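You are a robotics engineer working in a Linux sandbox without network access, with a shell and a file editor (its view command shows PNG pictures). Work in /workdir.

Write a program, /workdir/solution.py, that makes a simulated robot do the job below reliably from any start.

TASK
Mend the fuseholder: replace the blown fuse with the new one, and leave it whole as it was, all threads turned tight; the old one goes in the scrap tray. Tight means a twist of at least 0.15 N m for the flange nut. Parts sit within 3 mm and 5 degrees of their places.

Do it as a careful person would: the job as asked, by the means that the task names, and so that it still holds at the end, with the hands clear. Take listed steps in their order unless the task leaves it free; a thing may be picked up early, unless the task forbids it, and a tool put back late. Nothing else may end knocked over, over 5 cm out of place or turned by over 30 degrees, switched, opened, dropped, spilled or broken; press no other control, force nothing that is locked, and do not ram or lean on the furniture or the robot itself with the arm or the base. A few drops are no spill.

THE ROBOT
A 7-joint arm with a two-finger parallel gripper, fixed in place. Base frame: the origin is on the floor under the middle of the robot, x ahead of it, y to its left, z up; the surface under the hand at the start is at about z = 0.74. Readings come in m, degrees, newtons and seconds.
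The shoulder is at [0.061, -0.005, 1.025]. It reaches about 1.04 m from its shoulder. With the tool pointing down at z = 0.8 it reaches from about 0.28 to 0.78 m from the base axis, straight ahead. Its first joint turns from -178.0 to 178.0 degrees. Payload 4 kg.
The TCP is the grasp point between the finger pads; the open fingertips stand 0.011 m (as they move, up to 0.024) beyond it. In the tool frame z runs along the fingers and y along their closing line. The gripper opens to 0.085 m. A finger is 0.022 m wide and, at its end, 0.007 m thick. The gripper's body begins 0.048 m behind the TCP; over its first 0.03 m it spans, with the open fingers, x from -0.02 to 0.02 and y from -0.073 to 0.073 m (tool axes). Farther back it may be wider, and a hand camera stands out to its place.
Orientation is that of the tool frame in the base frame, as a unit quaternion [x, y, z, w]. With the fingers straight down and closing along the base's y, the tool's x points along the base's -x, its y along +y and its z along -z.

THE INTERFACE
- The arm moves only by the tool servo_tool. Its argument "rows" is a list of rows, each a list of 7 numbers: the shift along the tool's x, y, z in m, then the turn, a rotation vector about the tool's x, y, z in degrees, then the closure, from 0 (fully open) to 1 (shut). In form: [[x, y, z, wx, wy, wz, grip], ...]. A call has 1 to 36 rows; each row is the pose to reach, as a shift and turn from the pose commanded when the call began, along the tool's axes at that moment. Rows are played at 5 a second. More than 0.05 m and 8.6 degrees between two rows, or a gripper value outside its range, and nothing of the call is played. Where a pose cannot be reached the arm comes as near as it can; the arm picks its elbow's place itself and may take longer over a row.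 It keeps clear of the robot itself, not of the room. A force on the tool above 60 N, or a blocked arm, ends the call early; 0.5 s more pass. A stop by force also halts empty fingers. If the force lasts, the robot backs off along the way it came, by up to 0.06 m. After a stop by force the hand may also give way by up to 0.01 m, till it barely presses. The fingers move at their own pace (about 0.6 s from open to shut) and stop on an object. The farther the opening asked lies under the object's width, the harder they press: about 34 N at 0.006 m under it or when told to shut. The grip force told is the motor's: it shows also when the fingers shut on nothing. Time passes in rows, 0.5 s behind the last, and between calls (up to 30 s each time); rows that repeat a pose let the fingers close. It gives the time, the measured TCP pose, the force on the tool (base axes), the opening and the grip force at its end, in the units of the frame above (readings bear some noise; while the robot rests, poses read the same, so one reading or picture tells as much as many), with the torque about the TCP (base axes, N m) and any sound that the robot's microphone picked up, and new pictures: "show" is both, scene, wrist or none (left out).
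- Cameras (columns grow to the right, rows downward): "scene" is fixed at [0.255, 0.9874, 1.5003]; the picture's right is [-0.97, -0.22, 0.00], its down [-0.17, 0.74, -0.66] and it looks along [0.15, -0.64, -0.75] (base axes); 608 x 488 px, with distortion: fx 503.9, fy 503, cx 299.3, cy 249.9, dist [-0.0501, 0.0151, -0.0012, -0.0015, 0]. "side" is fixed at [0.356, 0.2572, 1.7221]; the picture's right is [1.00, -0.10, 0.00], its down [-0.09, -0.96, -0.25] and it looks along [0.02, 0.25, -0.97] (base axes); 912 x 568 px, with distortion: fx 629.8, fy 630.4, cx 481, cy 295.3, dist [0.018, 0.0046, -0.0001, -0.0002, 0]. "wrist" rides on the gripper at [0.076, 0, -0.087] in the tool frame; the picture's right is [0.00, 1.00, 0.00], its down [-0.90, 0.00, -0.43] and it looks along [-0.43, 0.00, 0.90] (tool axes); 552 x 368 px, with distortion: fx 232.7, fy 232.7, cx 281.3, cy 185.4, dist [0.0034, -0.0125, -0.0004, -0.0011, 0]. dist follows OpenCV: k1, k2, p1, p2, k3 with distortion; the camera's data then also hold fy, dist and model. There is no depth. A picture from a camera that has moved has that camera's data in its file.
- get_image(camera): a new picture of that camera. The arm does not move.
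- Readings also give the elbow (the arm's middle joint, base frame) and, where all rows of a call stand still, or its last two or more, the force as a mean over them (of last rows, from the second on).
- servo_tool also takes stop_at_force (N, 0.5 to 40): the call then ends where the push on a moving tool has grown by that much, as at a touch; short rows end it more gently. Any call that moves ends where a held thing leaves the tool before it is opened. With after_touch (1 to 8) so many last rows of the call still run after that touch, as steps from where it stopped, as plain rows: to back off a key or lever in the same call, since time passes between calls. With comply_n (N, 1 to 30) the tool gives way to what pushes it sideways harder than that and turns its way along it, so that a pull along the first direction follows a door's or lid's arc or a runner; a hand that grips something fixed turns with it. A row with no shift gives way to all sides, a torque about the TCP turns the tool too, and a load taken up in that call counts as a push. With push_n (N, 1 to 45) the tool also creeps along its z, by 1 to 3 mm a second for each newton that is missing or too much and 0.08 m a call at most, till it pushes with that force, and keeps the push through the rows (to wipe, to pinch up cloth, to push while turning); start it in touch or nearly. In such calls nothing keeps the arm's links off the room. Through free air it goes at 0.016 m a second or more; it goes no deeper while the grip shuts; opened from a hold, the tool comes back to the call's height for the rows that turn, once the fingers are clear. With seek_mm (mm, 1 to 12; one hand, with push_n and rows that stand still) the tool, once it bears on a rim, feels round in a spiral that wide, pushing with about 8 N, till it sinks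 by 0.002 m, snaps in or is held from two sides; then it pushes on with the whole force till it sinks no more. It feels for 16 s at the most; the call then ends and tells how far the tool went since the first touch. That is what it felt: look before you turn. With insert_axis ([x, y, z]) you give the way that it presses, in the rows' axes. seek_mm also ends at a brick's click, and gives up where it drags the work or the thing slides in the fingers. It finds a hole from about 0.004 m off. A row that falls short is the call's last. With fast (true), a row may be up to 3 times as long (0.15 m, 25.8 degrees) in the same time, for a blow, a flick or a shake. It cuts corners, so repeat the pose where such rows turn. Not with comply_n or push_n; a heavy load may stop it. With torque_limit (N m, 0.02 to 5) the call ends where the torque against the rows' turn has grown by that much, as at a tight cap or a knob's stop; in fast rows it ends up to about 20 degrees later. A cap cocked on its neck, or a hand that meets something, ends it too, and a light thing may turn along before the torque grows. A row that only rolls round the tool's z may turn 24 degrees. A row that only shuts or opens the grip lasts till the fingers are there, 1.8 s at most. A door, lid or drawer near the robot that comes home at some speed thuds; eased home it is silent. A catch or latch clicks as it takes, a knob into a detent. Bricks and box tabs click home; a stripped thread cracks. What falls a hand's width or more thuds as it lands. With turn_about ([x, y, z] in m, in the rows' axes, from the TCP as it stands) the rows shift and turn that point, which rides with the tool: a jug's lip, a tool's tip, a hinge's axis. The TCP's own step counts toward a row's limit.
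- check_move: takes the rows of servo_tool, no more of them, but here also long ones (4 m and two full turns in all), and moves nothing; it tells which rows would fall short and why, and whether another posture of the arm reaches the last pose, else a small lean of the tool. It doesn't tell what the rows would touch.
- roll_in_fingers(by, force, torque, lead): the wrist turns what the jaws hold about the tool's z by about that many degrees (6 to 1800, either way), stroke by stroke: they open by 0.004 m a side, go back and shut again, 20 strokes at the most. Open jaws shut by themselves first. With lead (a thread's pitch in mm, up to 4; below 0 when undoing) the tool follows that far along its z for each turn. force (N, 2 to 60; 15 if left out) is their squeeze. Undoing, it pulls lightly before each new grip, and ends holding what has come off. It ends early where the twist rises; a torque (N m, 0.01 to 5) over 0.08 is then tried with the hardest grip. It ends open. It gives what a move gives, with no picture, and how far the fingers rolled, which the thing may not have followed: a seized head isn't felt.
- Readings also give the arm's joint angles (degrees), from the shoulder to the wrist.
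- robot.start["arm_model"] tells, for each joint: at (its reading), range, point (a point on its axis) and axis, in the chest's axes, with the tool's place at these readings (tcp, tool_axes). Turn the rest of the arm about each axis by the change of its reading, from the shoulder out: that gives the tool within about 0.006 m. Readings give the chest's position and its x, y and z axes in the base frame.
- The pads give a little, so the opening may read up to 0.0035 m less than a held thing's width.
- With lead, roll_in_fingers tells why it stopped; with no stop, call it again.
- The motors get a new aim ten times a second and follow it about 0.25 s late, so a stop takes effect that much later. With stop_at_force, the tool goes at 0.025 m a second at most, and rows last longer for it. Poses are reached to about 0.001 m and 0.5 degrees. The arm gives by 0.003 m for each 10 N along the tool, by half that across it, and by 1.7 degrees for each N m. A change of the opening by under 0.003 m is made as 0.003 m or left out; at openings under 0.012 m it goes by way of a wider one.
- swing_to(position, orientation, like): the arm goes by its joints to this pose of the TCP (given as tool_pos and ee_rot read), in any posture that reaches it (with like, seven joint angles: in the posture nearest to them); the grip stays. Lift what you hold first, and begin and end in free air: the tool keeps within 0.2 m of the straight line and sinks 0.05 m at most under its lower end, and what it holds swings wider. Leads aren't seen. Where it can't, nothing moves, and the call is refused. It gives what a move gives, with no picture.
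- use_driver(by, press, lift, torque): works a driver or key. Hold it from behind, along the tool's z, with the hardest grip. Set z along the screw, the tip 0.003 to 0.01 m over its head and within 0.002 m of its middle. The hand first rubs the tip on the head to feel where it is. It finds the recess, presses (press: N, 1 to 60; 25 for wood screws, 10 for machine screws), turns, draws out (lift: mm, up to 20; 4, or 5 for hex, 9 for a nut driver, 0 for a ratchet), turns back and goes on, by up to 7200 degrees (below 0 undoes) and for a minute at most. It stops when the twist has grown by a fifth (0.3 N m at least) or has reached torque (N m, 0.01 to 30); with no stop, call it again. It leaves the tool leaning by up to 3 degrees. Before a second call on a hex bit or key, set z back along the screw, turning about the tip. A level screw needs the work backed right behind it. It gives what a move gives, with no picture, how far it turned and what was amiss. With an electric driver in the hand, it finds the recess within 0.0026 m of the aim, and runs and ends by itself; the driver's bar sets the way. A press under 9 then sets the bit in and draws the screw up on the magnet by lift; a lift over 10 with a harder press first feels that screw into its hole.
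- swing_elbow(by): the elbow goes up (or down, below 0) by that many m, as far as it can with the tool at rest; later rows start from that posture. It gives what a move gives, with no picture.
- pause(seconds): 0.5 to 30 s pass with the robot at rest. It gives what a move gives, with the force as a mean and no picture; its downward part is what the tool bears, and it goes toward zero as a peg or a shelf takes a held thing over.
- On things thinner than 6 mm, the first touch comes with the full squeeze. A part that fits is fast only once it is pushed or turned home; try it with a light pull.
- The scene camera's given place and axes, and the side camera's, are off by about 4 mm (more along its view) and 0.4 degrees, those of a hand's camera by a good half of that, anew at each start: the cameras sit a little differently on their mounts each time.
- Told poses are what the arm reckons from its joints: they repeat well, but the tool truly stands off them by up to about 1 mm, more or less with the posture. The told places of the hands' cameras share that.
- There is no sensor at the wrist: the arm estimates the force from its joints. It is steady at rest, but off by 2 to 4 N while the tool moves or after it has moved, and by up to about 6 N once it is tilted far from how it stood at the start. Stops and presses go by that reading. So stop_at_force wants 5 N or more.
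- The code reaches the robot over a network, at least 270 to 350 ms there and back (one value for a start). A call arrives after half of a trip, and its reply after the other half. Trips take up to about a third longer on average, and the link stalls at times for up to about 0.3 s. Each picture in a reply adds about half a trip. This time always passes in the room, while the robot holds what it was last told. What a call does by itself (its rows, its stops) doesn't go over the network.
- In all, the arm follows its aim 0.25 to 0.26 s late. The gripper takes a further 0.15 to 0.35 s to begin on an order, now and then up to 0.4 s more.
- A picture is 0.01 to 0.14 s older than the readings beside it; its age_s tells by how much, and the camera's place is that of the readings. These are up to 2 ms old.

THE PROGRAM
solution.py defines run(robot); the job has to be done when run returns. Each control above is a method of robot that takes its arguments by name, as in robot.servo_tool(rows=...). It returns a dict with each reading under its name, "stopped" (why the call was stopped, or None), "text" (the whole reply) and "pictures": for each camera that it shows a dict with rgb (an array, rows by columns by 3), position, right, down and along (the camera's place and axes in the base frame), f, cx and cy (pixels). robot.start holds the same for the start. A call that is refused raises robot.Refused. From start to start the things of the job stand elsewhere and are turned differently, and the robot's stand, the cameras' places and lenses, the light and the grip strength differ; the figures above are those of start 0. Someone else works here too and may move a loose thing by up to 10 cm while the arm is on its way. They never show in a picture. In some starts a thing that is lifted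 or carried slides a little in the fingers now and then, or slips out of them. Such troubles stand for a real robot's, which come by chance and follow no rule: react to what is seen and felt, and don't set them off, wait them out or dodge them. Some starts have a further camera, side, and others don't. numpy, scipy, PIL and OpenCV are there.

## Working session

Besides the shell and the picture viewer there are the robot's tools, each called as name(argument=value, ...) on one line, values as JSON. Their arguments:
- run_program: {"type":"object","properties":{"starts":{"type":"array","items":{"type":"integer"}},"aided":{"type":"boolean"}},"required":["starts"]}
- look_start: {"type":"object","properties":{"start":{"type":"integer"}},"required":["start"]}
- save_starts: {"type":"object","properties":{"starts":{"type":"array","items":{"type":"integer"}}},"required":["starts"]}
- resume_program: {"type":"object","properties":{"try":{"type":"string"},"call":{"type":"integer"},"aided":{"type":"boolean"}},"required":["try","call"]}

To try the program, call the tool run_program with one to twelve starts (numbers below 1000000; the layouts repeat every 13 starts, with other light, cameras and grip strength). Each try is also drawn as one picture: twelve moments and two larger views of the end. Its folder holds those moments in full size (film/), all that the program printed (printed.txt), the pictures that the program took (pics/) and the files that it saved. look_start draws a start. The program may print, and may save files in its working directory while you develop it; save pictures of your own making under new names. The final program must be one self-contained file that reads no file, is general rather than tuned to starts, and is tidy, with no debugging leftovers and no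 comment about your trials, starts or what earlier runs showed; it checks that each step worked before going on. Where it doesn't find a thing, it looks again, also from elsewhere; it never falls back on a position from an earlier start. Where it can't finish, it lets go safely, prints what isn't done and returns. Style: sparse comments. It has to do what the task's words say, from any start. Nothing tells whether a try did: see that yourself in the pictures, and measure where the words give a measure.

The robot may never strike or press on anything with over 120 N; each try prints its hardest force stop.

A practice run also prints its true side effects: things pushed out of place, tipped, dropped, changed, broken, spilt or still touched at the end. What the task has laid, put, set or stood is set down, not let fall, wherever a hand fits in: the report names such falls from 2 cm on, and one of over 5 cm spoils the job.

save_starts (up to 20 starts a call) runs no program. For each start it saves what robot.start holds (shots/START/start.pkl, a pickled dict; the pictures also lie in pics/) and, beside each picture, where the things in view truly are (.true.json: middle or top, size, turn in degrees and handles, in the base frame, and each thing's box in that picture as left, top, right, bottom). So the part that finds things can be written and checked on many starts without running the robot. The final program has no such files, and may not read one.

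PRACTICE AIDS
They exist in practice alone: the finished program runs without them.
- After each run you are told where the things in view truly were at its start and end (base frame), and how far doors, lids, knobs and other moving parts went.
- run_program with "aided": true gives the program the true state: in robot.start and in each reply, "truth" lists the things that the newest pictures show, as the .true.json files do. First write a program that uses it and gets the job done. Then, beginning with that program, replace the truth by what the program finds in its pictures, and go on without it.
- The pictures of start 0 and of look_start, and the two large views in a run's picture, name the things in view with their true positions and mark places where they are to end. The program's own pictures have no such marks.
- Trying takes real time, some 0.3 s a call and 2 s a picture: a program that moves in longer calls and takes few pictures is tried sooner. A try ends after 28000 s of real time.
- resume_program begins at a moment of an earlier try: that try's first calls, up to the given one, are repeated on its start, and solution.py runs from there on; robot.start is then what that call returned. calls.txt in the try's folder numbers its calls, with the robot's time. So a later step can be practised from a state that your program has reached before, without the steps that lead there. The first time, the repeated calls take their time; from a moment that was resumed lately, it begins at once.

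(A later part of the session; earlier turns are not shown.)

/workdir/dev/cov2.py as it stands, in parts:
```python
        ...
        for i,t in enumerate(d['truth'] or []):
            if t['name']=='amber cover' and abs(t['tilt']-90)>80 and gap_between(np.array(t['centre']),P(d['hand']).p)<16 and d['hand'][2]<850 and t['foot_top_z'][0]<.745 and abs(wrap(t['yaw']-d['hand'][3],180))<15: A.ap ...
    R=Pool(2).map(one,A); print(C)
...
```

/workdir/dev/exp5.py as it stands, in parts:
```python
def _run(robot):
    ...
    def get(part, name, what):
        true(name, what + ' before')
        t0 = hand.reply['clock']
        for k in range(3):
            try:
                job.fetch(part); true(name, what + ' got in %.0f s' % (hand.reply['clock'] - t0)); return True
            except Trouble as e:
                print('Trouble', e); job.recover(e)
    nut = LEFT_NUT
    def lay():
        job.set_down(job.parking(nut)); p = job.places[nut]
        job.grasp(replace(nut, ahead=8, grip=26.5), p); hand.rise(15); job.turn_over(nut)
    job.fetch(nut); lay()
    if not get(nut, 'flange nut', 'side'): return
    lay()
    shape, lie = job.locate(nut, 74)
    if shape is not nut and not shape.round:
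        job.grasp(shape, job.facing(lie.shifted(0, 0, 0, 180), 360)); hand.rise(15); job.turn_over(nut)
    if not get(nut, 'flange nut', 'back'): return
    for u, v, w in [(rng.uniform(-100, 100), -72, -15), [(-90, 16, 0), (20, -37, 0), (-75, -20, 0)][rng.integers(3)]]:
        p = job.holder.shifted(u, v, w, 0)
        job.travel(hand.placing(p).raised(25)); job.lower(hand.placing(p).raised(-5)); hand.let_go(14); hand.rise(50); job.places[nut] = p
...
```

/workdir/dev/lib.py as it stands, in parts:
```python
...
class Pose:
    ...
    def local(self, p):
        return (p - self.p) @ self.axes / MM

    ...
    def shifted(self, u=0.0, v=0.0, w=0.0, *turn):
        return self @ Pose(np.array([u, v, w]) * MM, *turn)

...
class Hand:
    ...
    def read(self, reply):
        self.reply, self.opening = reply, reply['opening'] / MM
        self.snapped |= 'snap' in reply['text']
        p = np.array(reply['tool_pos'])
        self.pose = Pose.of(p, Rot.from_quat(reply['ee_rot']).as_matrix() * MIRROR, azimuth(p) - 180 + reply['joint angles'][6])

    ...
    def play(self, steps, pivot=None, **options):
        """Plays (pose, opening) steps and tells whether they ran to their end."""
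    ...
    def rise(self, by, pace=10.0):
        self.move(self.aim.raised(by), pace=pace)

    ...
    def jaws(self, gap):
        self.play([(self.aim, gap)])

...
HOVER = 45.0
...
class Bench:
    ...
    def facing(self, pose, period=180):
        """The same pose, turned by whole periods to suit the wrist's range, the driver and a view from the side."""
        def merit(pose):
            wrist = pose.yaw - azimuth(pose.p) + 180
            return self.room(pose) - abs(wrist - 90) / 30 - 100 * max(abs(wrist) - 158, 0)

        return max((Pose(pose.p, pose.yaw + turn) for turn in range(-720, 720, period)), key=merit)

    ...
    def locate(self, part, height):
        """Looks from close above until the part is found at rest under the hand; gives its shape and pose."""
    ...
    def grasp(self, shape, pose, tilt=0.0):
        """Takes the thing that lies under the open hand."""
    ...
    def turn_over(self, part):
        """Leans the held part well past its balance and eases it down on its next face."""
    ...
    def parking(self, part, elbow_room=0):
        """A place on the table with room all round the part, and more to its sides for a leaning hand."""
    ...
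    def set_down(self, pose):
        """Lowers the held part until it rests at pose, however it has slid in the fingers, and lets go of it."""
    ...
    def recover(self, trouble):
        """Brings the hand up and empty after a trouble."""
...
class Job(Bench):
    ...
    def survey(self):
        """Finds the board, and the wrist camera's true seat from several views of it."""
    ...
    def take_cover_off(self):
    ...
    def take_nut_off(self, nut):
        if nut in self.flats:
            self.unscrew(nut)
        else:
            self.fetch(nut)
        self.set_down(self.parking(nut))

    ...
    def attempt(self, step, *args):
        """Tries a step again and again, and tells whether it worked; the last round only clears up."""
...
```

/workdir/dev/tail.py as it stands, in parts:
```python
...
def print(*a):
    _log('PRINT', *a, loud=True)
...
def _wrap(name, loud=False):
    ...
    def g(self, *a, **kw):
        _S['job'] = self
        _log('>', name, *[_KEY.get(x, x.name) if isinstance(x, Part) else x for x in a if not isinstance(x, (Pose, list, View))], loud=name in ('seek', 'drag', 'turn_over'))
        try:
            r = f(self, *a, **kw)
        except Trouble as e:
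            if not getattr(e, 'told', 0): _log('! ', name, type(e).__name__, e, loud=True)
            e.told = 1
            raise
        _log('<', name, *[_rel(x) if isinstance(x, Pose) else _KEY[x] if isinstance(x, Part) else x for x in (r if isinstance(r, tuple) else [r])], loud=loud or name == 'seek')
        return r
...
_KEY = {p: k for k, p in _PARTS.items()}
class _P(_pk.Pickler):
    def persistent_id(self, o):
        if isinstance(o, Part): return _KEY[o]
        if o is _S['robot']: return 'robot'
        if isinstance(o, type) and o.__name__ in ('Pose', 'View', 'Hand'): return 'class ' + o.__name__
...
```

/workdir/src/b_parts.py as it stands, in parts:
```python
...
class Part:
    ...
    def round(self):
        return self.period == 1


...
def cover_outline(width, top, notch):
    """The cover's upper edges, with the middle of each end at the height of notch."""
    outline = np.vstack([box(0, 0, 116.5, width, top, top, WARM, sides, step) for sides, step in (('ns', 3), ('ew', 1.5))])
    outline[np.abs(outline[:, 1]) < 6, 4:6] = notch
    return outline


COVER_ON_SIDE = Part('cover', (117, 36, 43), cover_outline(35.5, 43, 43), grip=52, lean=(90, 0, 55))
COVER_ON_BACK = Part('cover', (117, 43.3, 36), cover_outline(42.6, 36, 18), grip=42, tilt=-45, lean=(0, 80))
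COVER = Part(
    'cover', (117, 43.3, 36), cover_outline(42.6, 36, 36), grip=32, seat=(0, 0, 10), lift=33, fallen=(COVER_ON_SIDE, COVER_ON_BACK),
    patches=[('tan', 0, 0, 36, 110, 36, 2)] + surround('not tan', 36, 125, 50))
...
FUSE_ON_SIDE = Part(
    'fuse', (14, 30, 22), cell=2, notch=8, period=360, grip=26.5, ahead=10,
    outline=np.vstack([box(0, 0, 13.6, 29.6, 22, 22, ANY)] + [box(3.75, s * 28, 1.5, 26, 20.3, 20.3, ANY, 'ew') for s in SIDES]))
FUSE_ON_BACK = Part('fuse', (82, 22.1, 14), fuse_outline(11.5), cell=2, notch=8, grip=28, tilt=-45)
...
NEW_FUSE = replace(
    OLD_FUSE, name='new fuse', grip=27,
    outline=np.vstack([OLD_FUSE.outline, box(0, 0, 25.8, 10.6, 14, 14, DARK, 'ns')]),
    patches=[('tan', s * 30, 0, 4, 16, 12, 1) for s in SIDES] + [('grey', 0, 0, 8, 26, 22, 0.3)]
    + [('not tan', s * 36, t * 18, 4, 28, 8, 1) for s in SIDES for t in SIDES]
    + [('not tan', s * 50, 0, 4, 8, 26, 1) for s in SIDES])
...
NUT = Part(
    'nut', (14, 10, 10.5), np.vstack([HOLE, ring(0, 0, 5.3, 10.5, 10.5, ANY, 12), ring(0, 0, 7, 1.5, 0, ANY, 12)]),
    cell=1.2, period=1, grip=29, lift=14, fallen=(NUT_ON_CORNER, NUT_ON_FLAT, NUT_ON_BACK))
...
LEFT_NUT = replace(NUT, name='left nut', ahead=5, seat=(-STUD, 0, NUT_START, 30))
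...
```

```bash
cd /workdir && sed -i 's/outline\[np.abs(outline\[:, 1\]) < 6, 4:6\] = notch/outline[np.abs(outline[:, 1]) < 8, 4:6] = notch/; s/cover_outline(42.6, 36, 18)/cover_outline(42.6, 36, 16)/' src/b_parts.py && cat > dev/exp7.py <<'E'
def _run(robot):
    job = Job(robot); hand = job.hand
    job.survey(); job.take_cover_off()
    def true(name, what):
        hand.play([(hand.aim, hand.gap)], show='both')
        for t in hand.reply['truth']:
            if t['name'] == name and 'centre' in t and abs(job.holder.local(np.array(t['centre']))[:2] - (31, 0)).max() > 3:
                print(what, job.holder.local(np.array(t['centre'])).round(), 'tilt', t['tilt'])
    def test(part, name, what, shape, turn=0):
        try:
            hand.jaws(shape.width + 12); _, lie = job.locate(part, part.grip + HOVER); job.carried = part
            job.grasp(shape, job.facing(lie.shifted(0, 0, 0, turn))); hand.rise(15); job.turn_over(part)
        except Trouble as e:
            print('setup', e); job.recover(e)
        job.upset.add(part); true(name, what + ' before'); t0 = hand.reply['clock']
        if job.attempt(job.fetch, part):
            true(name, what + ' got in %.0f s' % (hand.reply['clock'] - t0)); job.set_down(job.parking(part)); return True
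    if test(COVER, 'amber cover', 'cover back', COVER_ON_BACK):
        test(COVER, 'amber cover', 'cover side', replace(COVER, grip=46, lean=(90, 0, 55)))
    if test(NEW_FUSE, 'new fuse', 'fuse back', FUSE_ON_BACK):
        test(NEW_FUSE, 'new fuse', 'fuse side', replace(FUSE_ON_SIDE, grip=30, ahead=6), 90)
    job.take_nut_off(LEFT_NUT)
    test(LEFT_NUT, 'flange nut', 'nut side', replace(NUT, ahead=8, grip=26.5))
    print('end')
E
python - <<'E'
p='/workdir/dev/tail.py'; s=open(p).read()
s=s.replace("_KEY[x] if isinstance(x, Part) else x for x in (r","_KEY.get(x, x.name) if isinstance(x, Part) else x for x in (r").replace("if isinstance(o, Part): return _KEY[o]","if isinstance(o, Part): return _KEY.get(o, 'NUT')")
open(p,'w').write(s)
E
python dev/build.py dev/tail.py dev/exp7.py
```

```text
(no output)
```

run_program(starts=[101,102,105,107,110,112], aided=true)

```text
start 101: the program ran to its end; ended at 1061 s after 417 calls; force stops 0; side effects: none; picture: runs/036_start101/film.png
truly, at the start (base frame, m): new fuse middle [0.286, 0.652, 0.747], turned -158.0 degrees; flange nut middle [0.484, 0.555, 0.784], turned -45.0 degrees; flange nut middle [0.527, 0.512, 0.784], turned -45.0 degrees; amber cover middle [0.506, 0.534, 0.783], turned -45.0 degrees; blown fuse middle [0.506, 0.534, 0.781], turned -45.0 degrees; scrap tray top [0.664, 0.33, 0.744], turned -33.0 degrees
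truly, at the end (base frame, m): new fuse middle [0.294, 0.548, 0.747], turned 135.0 degrees; flange nut middle [0.506, 0.337, 0.745], turned 167.0 degrees; flange nut middle [0.527, 0.512, 0.784], turned -45.0 degrees; amber cover middle [0.411, 0.437, 0.758], turned -42.0 degrees; blown fuse middle [0.506, 0.534, 0.781], turned -45.0 degrees; scrap tray top [0.664, 0.33, 0.744], turned -33.0 degrees; scrap tray middle [0.664, 0.33, 0.751], turned -33.0 degrees; nut driver middle [0.732, 0.442, 0.807], turned -45.0 degrees
0 troubles, 8 seeks; end

start 102: the program ran to its end; ended at 1039 s after 411 calls; force stops 0; side effects: none; picture: runs/036_start102/film.png
truly, at the start (base frame, m): new fuse middle [0.393, 0.008, 0.747], turned 77.0 degrees; flange nut middle [0.585, 0.0, 0.784], turned -90.0 degrees; flange nut middle [0.585, -0.061, 0.784], turned -90.0 degrees; amber cover middle [0.585, -0.03, 0.783], turned -90.0 degrees; blown fuse middle [0.585, -0.03, 0.781], turned -90.0 degrees; scrap tray top [0.489, -0.25, 0.744], turned -84.0 degrees; leaflet middle [0.794, 0.098, 0.873], turned -70.0 degrees
truly, at the end (base frame, m): new fuse middle [0.445, -0.009, 0.747], turned 90.0 degrees; flange nut middle [0.445, 0.11, 0.745], turned 60.0 degrees; flange nut middle [0.585, -0.061, 0.784], turned -90.0 degrees; amber cover middle [0.366, -0.151, 0.758], turned -90.0 degrees; blown fuse middle [0.585, -0.03, 0.781], turned -90.0 degrees; scrap tray top [0.489, -0.25, 0.744], turned -84.0 degrees; leaflet middle [0.794, 0.098, 0.873], turned -70.0 degrees; scrap tray middle [0.489, -0.25, 0.751], turned -84.0 degrees; nut driver middle [0.68, -0.255, 0.807], turned -90.0 degrees
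0 troubles, 9 seeks; end

start 105: the program ran to its end; ended at 1172 s after 468 calls; force stops 0; side effects: none; picture: runs/036_start105/film.png
truly, at the start (base frame, m): new fuse middle [0.329, 0.654, 0.747], turned -35.0 degrees; flange nut middle [0.519, 0.449, 0.784], turned -45.0 degrees; flange nut middle [0.563, 0.406, 0.784], turned -45.0 degrees; amber cover middle [0.541, 0.428, 0.783], turned -45.0 degrees; blown fuse middle [0.541, 0.428, 0.781], turned -45.0 degrees; scrap tray top [0.67, 0.22, 0.744], turned -29.0 degrees; scrap tray middle [0.67, 0.22, 0.751], turned -29.0 degrees
truly, at the end (base frame, m): new fuse middle [0.327, 0.443, 0.747], turned -45.0 degrees; flange nut middle [0.315, 0.343, 0.745], turned 103.0 degrees; flange nut middle [0.563, 0.406, 0.784], turned -45.0 degrees; amber cover middle [0.443, 0.331, 0.758], turned -43.0 degrees; blown fuse middle [0.541, 0.428, 0.781], turned -45.0 degrees; scrap tray top [0.67, 0.22, 0.744], turned -29.0 degrees; scrap tray middle [0.67, 0.22, 0.751], turned -29.0 degrees
0 troubles, 10 seeks; end

start 107: the program ran to its end; ended at 1467 s after 575 calls; force stops 0; side effects: none; picture: runs/036_start107/film.png
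truly, at the start (base frame, m): new fuse middle [0.295, 0.297, 0.747], turned 86.0 degrees; flange nut middle [0.519, 0.379, 0.784], turned -45.0 degrees; flange nut middle [0.563, 0.335, 0.784], turned -45.0 degrees; amber cover middle [0.541, 0.357, 0.783], turned -45.0 degrees; blown fuse middle [0.541, 0.357, 0.781], turned -45.0 degrees; scrap tray top [0.685, 0.186, 0.744], turned -43.0 degrees; nut driver middle [0.767, 0.265, 0.807], turned -45.0 degrees; scrap tray middle [0.685, 0.186, 0.751], turned -43.0 degrees
truly, at the end (base frame, m): new fuse middle [0.329, 0.373, 0.747], turned 135.0 degrees; flange nut middle [0.54, 0.159, 0.745], turned 105.0 degrees; flange nut middle [0.563, 0.335, 0.784], turned -45.0 degrees; amber cover middle [0.444, 0.262, 0.758], turned -43.0 degrees; blown fuse middle [0.541, 0.357, 0.781], turned -45.0 degrees; scrap tray top [0.685, 0.186, 0.744], turned -43.0 degrees; scrap tray middle [0.685, 0.186, 0.751], turned -43.0 degrees; nut driver middle [0.767, 0.265, 0.807], turned -45.0 degrees; leaflet middle [0.815, 0.518, 0.873], turned -52.0 degrees
2 troubles, 16 seeks; end

start 110: the program ran to its end; ended at 1286 s after 484 calls; force stops 0; side effects: none; picture: runs/036_start110/film.png
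truly, at the start (base frame, m): new fuse middle [0.375, -0.208, 0.747], turned -63.0 degrees; flange nut middle [0.585, -0.1, 0.784], turned -90.0 degrees; flange nut middle [0.585, -0.161, 0.784], turned -90.0 degrees; amber cover middle [0.585, -0.13, 0.783], turned -90.0 degrees; blown fuse middle [0.585, -0.13, 0.781], turned -90.0 degrees; scrap tray top [0.453, -0.367, 0.744], turned -105.0 degrees; scrap tray middle [0.453, -0.367, 0.751], turned -105.0 degrees
truly, at the end (base frame, m): new fuse middle [0.365, -0.228, 0.747], turned -90.0 degrees; flange nut middle [0.465, 0.051, 0.745], turned 58.0 degrees; flange nut middle [0.585, -0.161, 0.784], turned -90.0 degrees; amber cover middle [0.447, -0.089, 0.758], turned -90.0 degrees; blown fuse middle [0.585, -0.13, 0.781], turned -90.0 degrees; scrap tray top [0.453, -0.367, 0.744], turned -105.0 degrees; leaflet middle [0.755, -0.067, 0.873], turned -88.0 degrees; scrap tray middle [0.453, -0.367, 0.751], turned -105.0 degrees
0 troubles, 12 seeks; end

start 112: the program ran to its end; ended at 1147 s after 464 calls; force stops 0; side effects: none; picture: runs/036_start112/film.png
truly, at the start (base frame, m): new fuse middle [0.371, 0.348, 0.747], turned -23.0 degrees; flange nut middle [0.585, 0.1, 0.784], turned -90.0 degrees; flange nut middle [0.585, 0.039, 0.784], turned -90.0 degrees; amber cover middle [0.585, 0.07, 0.783], turned -90.0 degrees; blown fuse middle [0.585, 0.07, 0.781], turned -90.0 degrees; scrap tray top [0.558, -0.17, 0.744], turned -99.0 degrees; nut driver middle [0.68, -0.155, 0.807], turned -90.0 degrees; scrap tray middle [0.558, -0.17, 0.751], turned -99.0 degrees
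truly, at the end (base frame, m): new fuse middle [0.446, 0.232, 0.747], turned 90.0 degrees; flange nut middle [0.444, -0.071, 0.745], turned 60.0 degrees; flange nut middle [0.585, 0.039, 0.784], turned -90.0 degrees; amber cover middle [0.449, 0.064, 0.758], turned -91.0 degrees; blown fuse middle [0.585, 0.07, 0.781], turned -90.0 degrees; scrap tray top [0.558, -0.17, 0.744], turned -99.0 degrees; scrap tray middle [0.558, -0.17, 0.751], turned -99.0 degrees; nut driver middle [0.68, -0.155, 0.807], turned -90.0 degrees; leaflet middle [0.792, 0.185, 0.873], turned -71.0 degrees
0 troubles, 10 seeks; end
```

```bash
cd /workdir; for s in 101 102 105 107 110 112; do echo "== $s: $(grep "PRINT" runs/036_start$s/loud.txt | sed -e 's/.*PRINT //; s/\[.*\]//; s/  */ /g' | tr '\n' ';')"; done; grep -h "stopped in row" runs/036*/log.txt | grep -v ": F" | sed -e 's/  */ /g' | cut -c1-220 | head; grep -c "out of reach" runs/036*/log.txt | tr '\n' ' '; grep -v "> seek\|HOLD" runs/036_start107/loud.txt | sed -e 's/  */ /g' | cut -c1-90
```

```text
== 101: cover back before tilt 180;cover back got in 156 s tilt 0;cover side before tilt 90;cover side got in 122 s tilt 0;setup the fuse slipped out;fuse back before tilt 0;fuse back got in 17 s tilt 0;fuse side before tilt 90;fuse side got in 98 s tilt 0;nut side before tilt 103;nut side got in 152 s tilt 3;end;
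== 102: cover back before tilt 180;cover back got in 157 s tilt 0;cover side before tilt 90;cover side got in 122 s tilt 0;setup the fuse was not gripped squarely;fuse back before tilt 0;fuse back got in 50 s tilt 0;fuse side before tilt 90;fuse side got in 136 s tilt 0;nut side before tilt 103;nut side got in 98 s tilt 2;end;
== 105: cover back before tilt 180;cover back got in 154 s tilt 0;cover side before tilt 90;cover side got in 122 s tilt 0;fuse back before tilt 180;fuse back got in 134 s tilt 0;fuse side before tilt 90;fuse side got in 137 s tilt 0;nut side before tilt 103;nut side got in 108 s tilt 2;end;
== 107: cover back before tilt 180;cover back got in 159 s tilt 0;setup a move ended early (out of reach);cover side before tilt 90;Trouble: a move ended early (out of reach);Trouble: a move ended early (out of reach);cover side got in 340 s tilt 0;fuse back before tilt 180;fuse back got in 172 s tilt 0;fuse side before tilt 90;fuse side got in 140 s tilt 0;nut side before tilt 103;nut side got in 149 s tilt 1;end;
== 110: cover back before tilt 180;cover back got in 160 s tilt 0;cover side before tilt 90;cover side got in 126 s tilt 0;fuse back before tilt 180;fuse back got in 172 s tilt 0;fuse side before tilt 90;fuse side got in 144 s tilt 0;nut side before tilt 103;nut side got in 159 s tilt 0;end;
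== 112: cover back before tilt 180;cover back got in 153 s tilt 0;cover side before tilt 90;cover side got in 119 s tilt 0;fuse back before tilt 180;fuse back got in 131 s tilt 0;fuse side before tilt 90;fuse side got in 134 s tilt 0;nut side before tilt 103;nut side got in 104 s tilt 1;end;
 491.9 #217 6 [] at [ 0.4 -220.9 56.8 -0.3 -16.9 0.2] err [ -0.4 -1. -28.2] F [-1.5 -0.6 -2.5] Mz 0.23 op 0.0 gf 24.7 el 1.34 J 56/43/-10/50 stopped in row 4: the held thing left the tool 
runs/036_start101/log.txt:0 runs/036_start102/log.txt:0 runs/036_start105/log.txt:0 runs/036_start107/log.txt:21 runs/036_start110/log.txt:0 runs/036_start112/log.txt:0  81.0 > turn_over COVER
 120.4 PRINT cover back before [ 133. -141. 3.] tilt 180
 150.1 < seek COVER_ON_BACK [ 133.4 -140.7 -15. 181.5 0. 0. ]
 184.5 < seek COVER_ON_BACK [ 133.4 -140.7 -15. 181.4 0. 0. ]
 197.7 > turn_over COVER
 263.3 < seek COVER [ 135.4 -141.8 -15. 181.8 0. 0. ]
 280.6 PRINT cover back got in 159 s [ 136. -142. 18.] tilt 0
 302.0 > turn_over COVER
 318.6 ! turn_over Trouble a move ended early (out of reach)
 318.6 PRINT setup a move ended early (out of reach)
 323.6 PRINT cover side before [ 109. -142. 7.] tilt 90
 356.8 < seek COVER_ON_SIDE [ 109.1 -142.4 -15. 89. 0. 0. ]
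 389.8 < seek COVER_ON_SIDE [ 109.2 -142.3 -15. 88.9 0. 0. ]
 406.0 > turn_over COVER
 423.2 ! turn_over Trouble a move ended early (out of reach)
 423.2 PRINT Trouble: a move ended early (out of reach)
 460.1 < seek COVER_ON_SIDE [ 75.1 -141.5 -15. 88.9 0. 0. ]
 476.6 > turn_over COVER
 493.9 ! turn_over Trouble a move ended early (out of reach)
 493.9 PRINT Trouble: a move ended early (out of reach)
 530.9 < seek COVER_ON_BACK [ 104. -143.8 -15. 88.9 0. 0. ]
 564.0 < seek COVER_ON_BACK [ 104.1 -143.8 -15. 89. 0. 0. ]
 579.7 > turn_over COVER
 647.9 < seek COVER [ 135.3 -140.8 -15. 181.2 0. 0. ]
 664.8 PRINT cover side got in 340 s [ 136. -141. 18.] tilt 0
 691.4 > turn_over NEW_FUSE
 728.1 PRINT fuse back before [ 14. -224. -8.] tilt 180
 758.0 < seek FUSE_ON_BACK [ 13.8 -223.8 -15. 177.2 0. 0. ]
 796.4 < seek FUSE_ON_BACK [ 13.7 -223.7 -15. 177. 0. 0. ]
 814.1 > turn_over NEW_FUSE
 879.3 < seek NEW_FUSE [ 9.8 -217.9 -15. 179.7 0. 0. ]
 901.5 PRINT fuse back got in 172 s [ 10. -218. 7.] tilt 0
 927.8 > turn_over NEW_FUSE
 952.4 PRINT fuse side before [ -15. -220. -4.] tilt 90
 983.2 < seek FUSE_ON_SIDE [ -14. -220.3 -15. 180.2 0. 0. ]
1021.8 < seek FUSE_ON_SIDE [ -14.1 -220.4 -15. 179.9 0. 0. ]
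1046.4 > turn_over NEW_FUSE
1093.5 PRINT fuse side got in 140 s [ -10. -221. 7.] tilt 0
1281.0 > turn_over LEFT_NUT
1304.8 PRINT nut side before [ -52. -215. -9.] tilt 103
1334.6 < seek NUT_ON_FLAT [ -52.4 -214.7 -15. 179.1 0. 0. ]
1381.3 < seek NUT_ON_FLAT [ -52.5 -214.7 -15. 177.8 0. 0. ]
1414.4 > turn_over LEFT_NUT
1454.6 PRINT nut side got in 149 s [ -52. -220. 5.] tilt 1
1466.5 PRINT end
1466.5 END holder [540.9 356.5 754.7 -45.2 0. 0. ] mount [-0.4 -1.1 -4.9 -0.1 0. -0. ] cpu
```

```bash
cd /workdir && ls && ls dev src && wc -l src/*.py
```

```text
dev
pics
runs
shots
solution.py
src
start0
dev:
base.py
build.py
cov1.py
cov2.py
elbow.py
exp1.py
exp2.py
exp3.py
exp4.py
exp5.py
exp6.py
exp7.py
explore1.py
h.py
holds.py
lg.sh
lib.py
mont.py
moves.py
nut1.py
rect.py
show1.py
side1.py
side2.py
slides.py
snaps.py
sol_021.py
sol_027.py
sol_032.py
spot1.py
spot2.py
src_022
src_027
src_032
src_035
stats.py
t_coarse.py
tail.py
tight.py
tries.py
zerr.py

src:
a_vision.py
b_parts.py
c_hand.py
d_job.py
e_job.py
  201 src/a_vision.py
  185 src/b_parts.py
  122 src/c_hand.py
  305 src/d_job.py
  230 src/e_job.py
 1043 total
```

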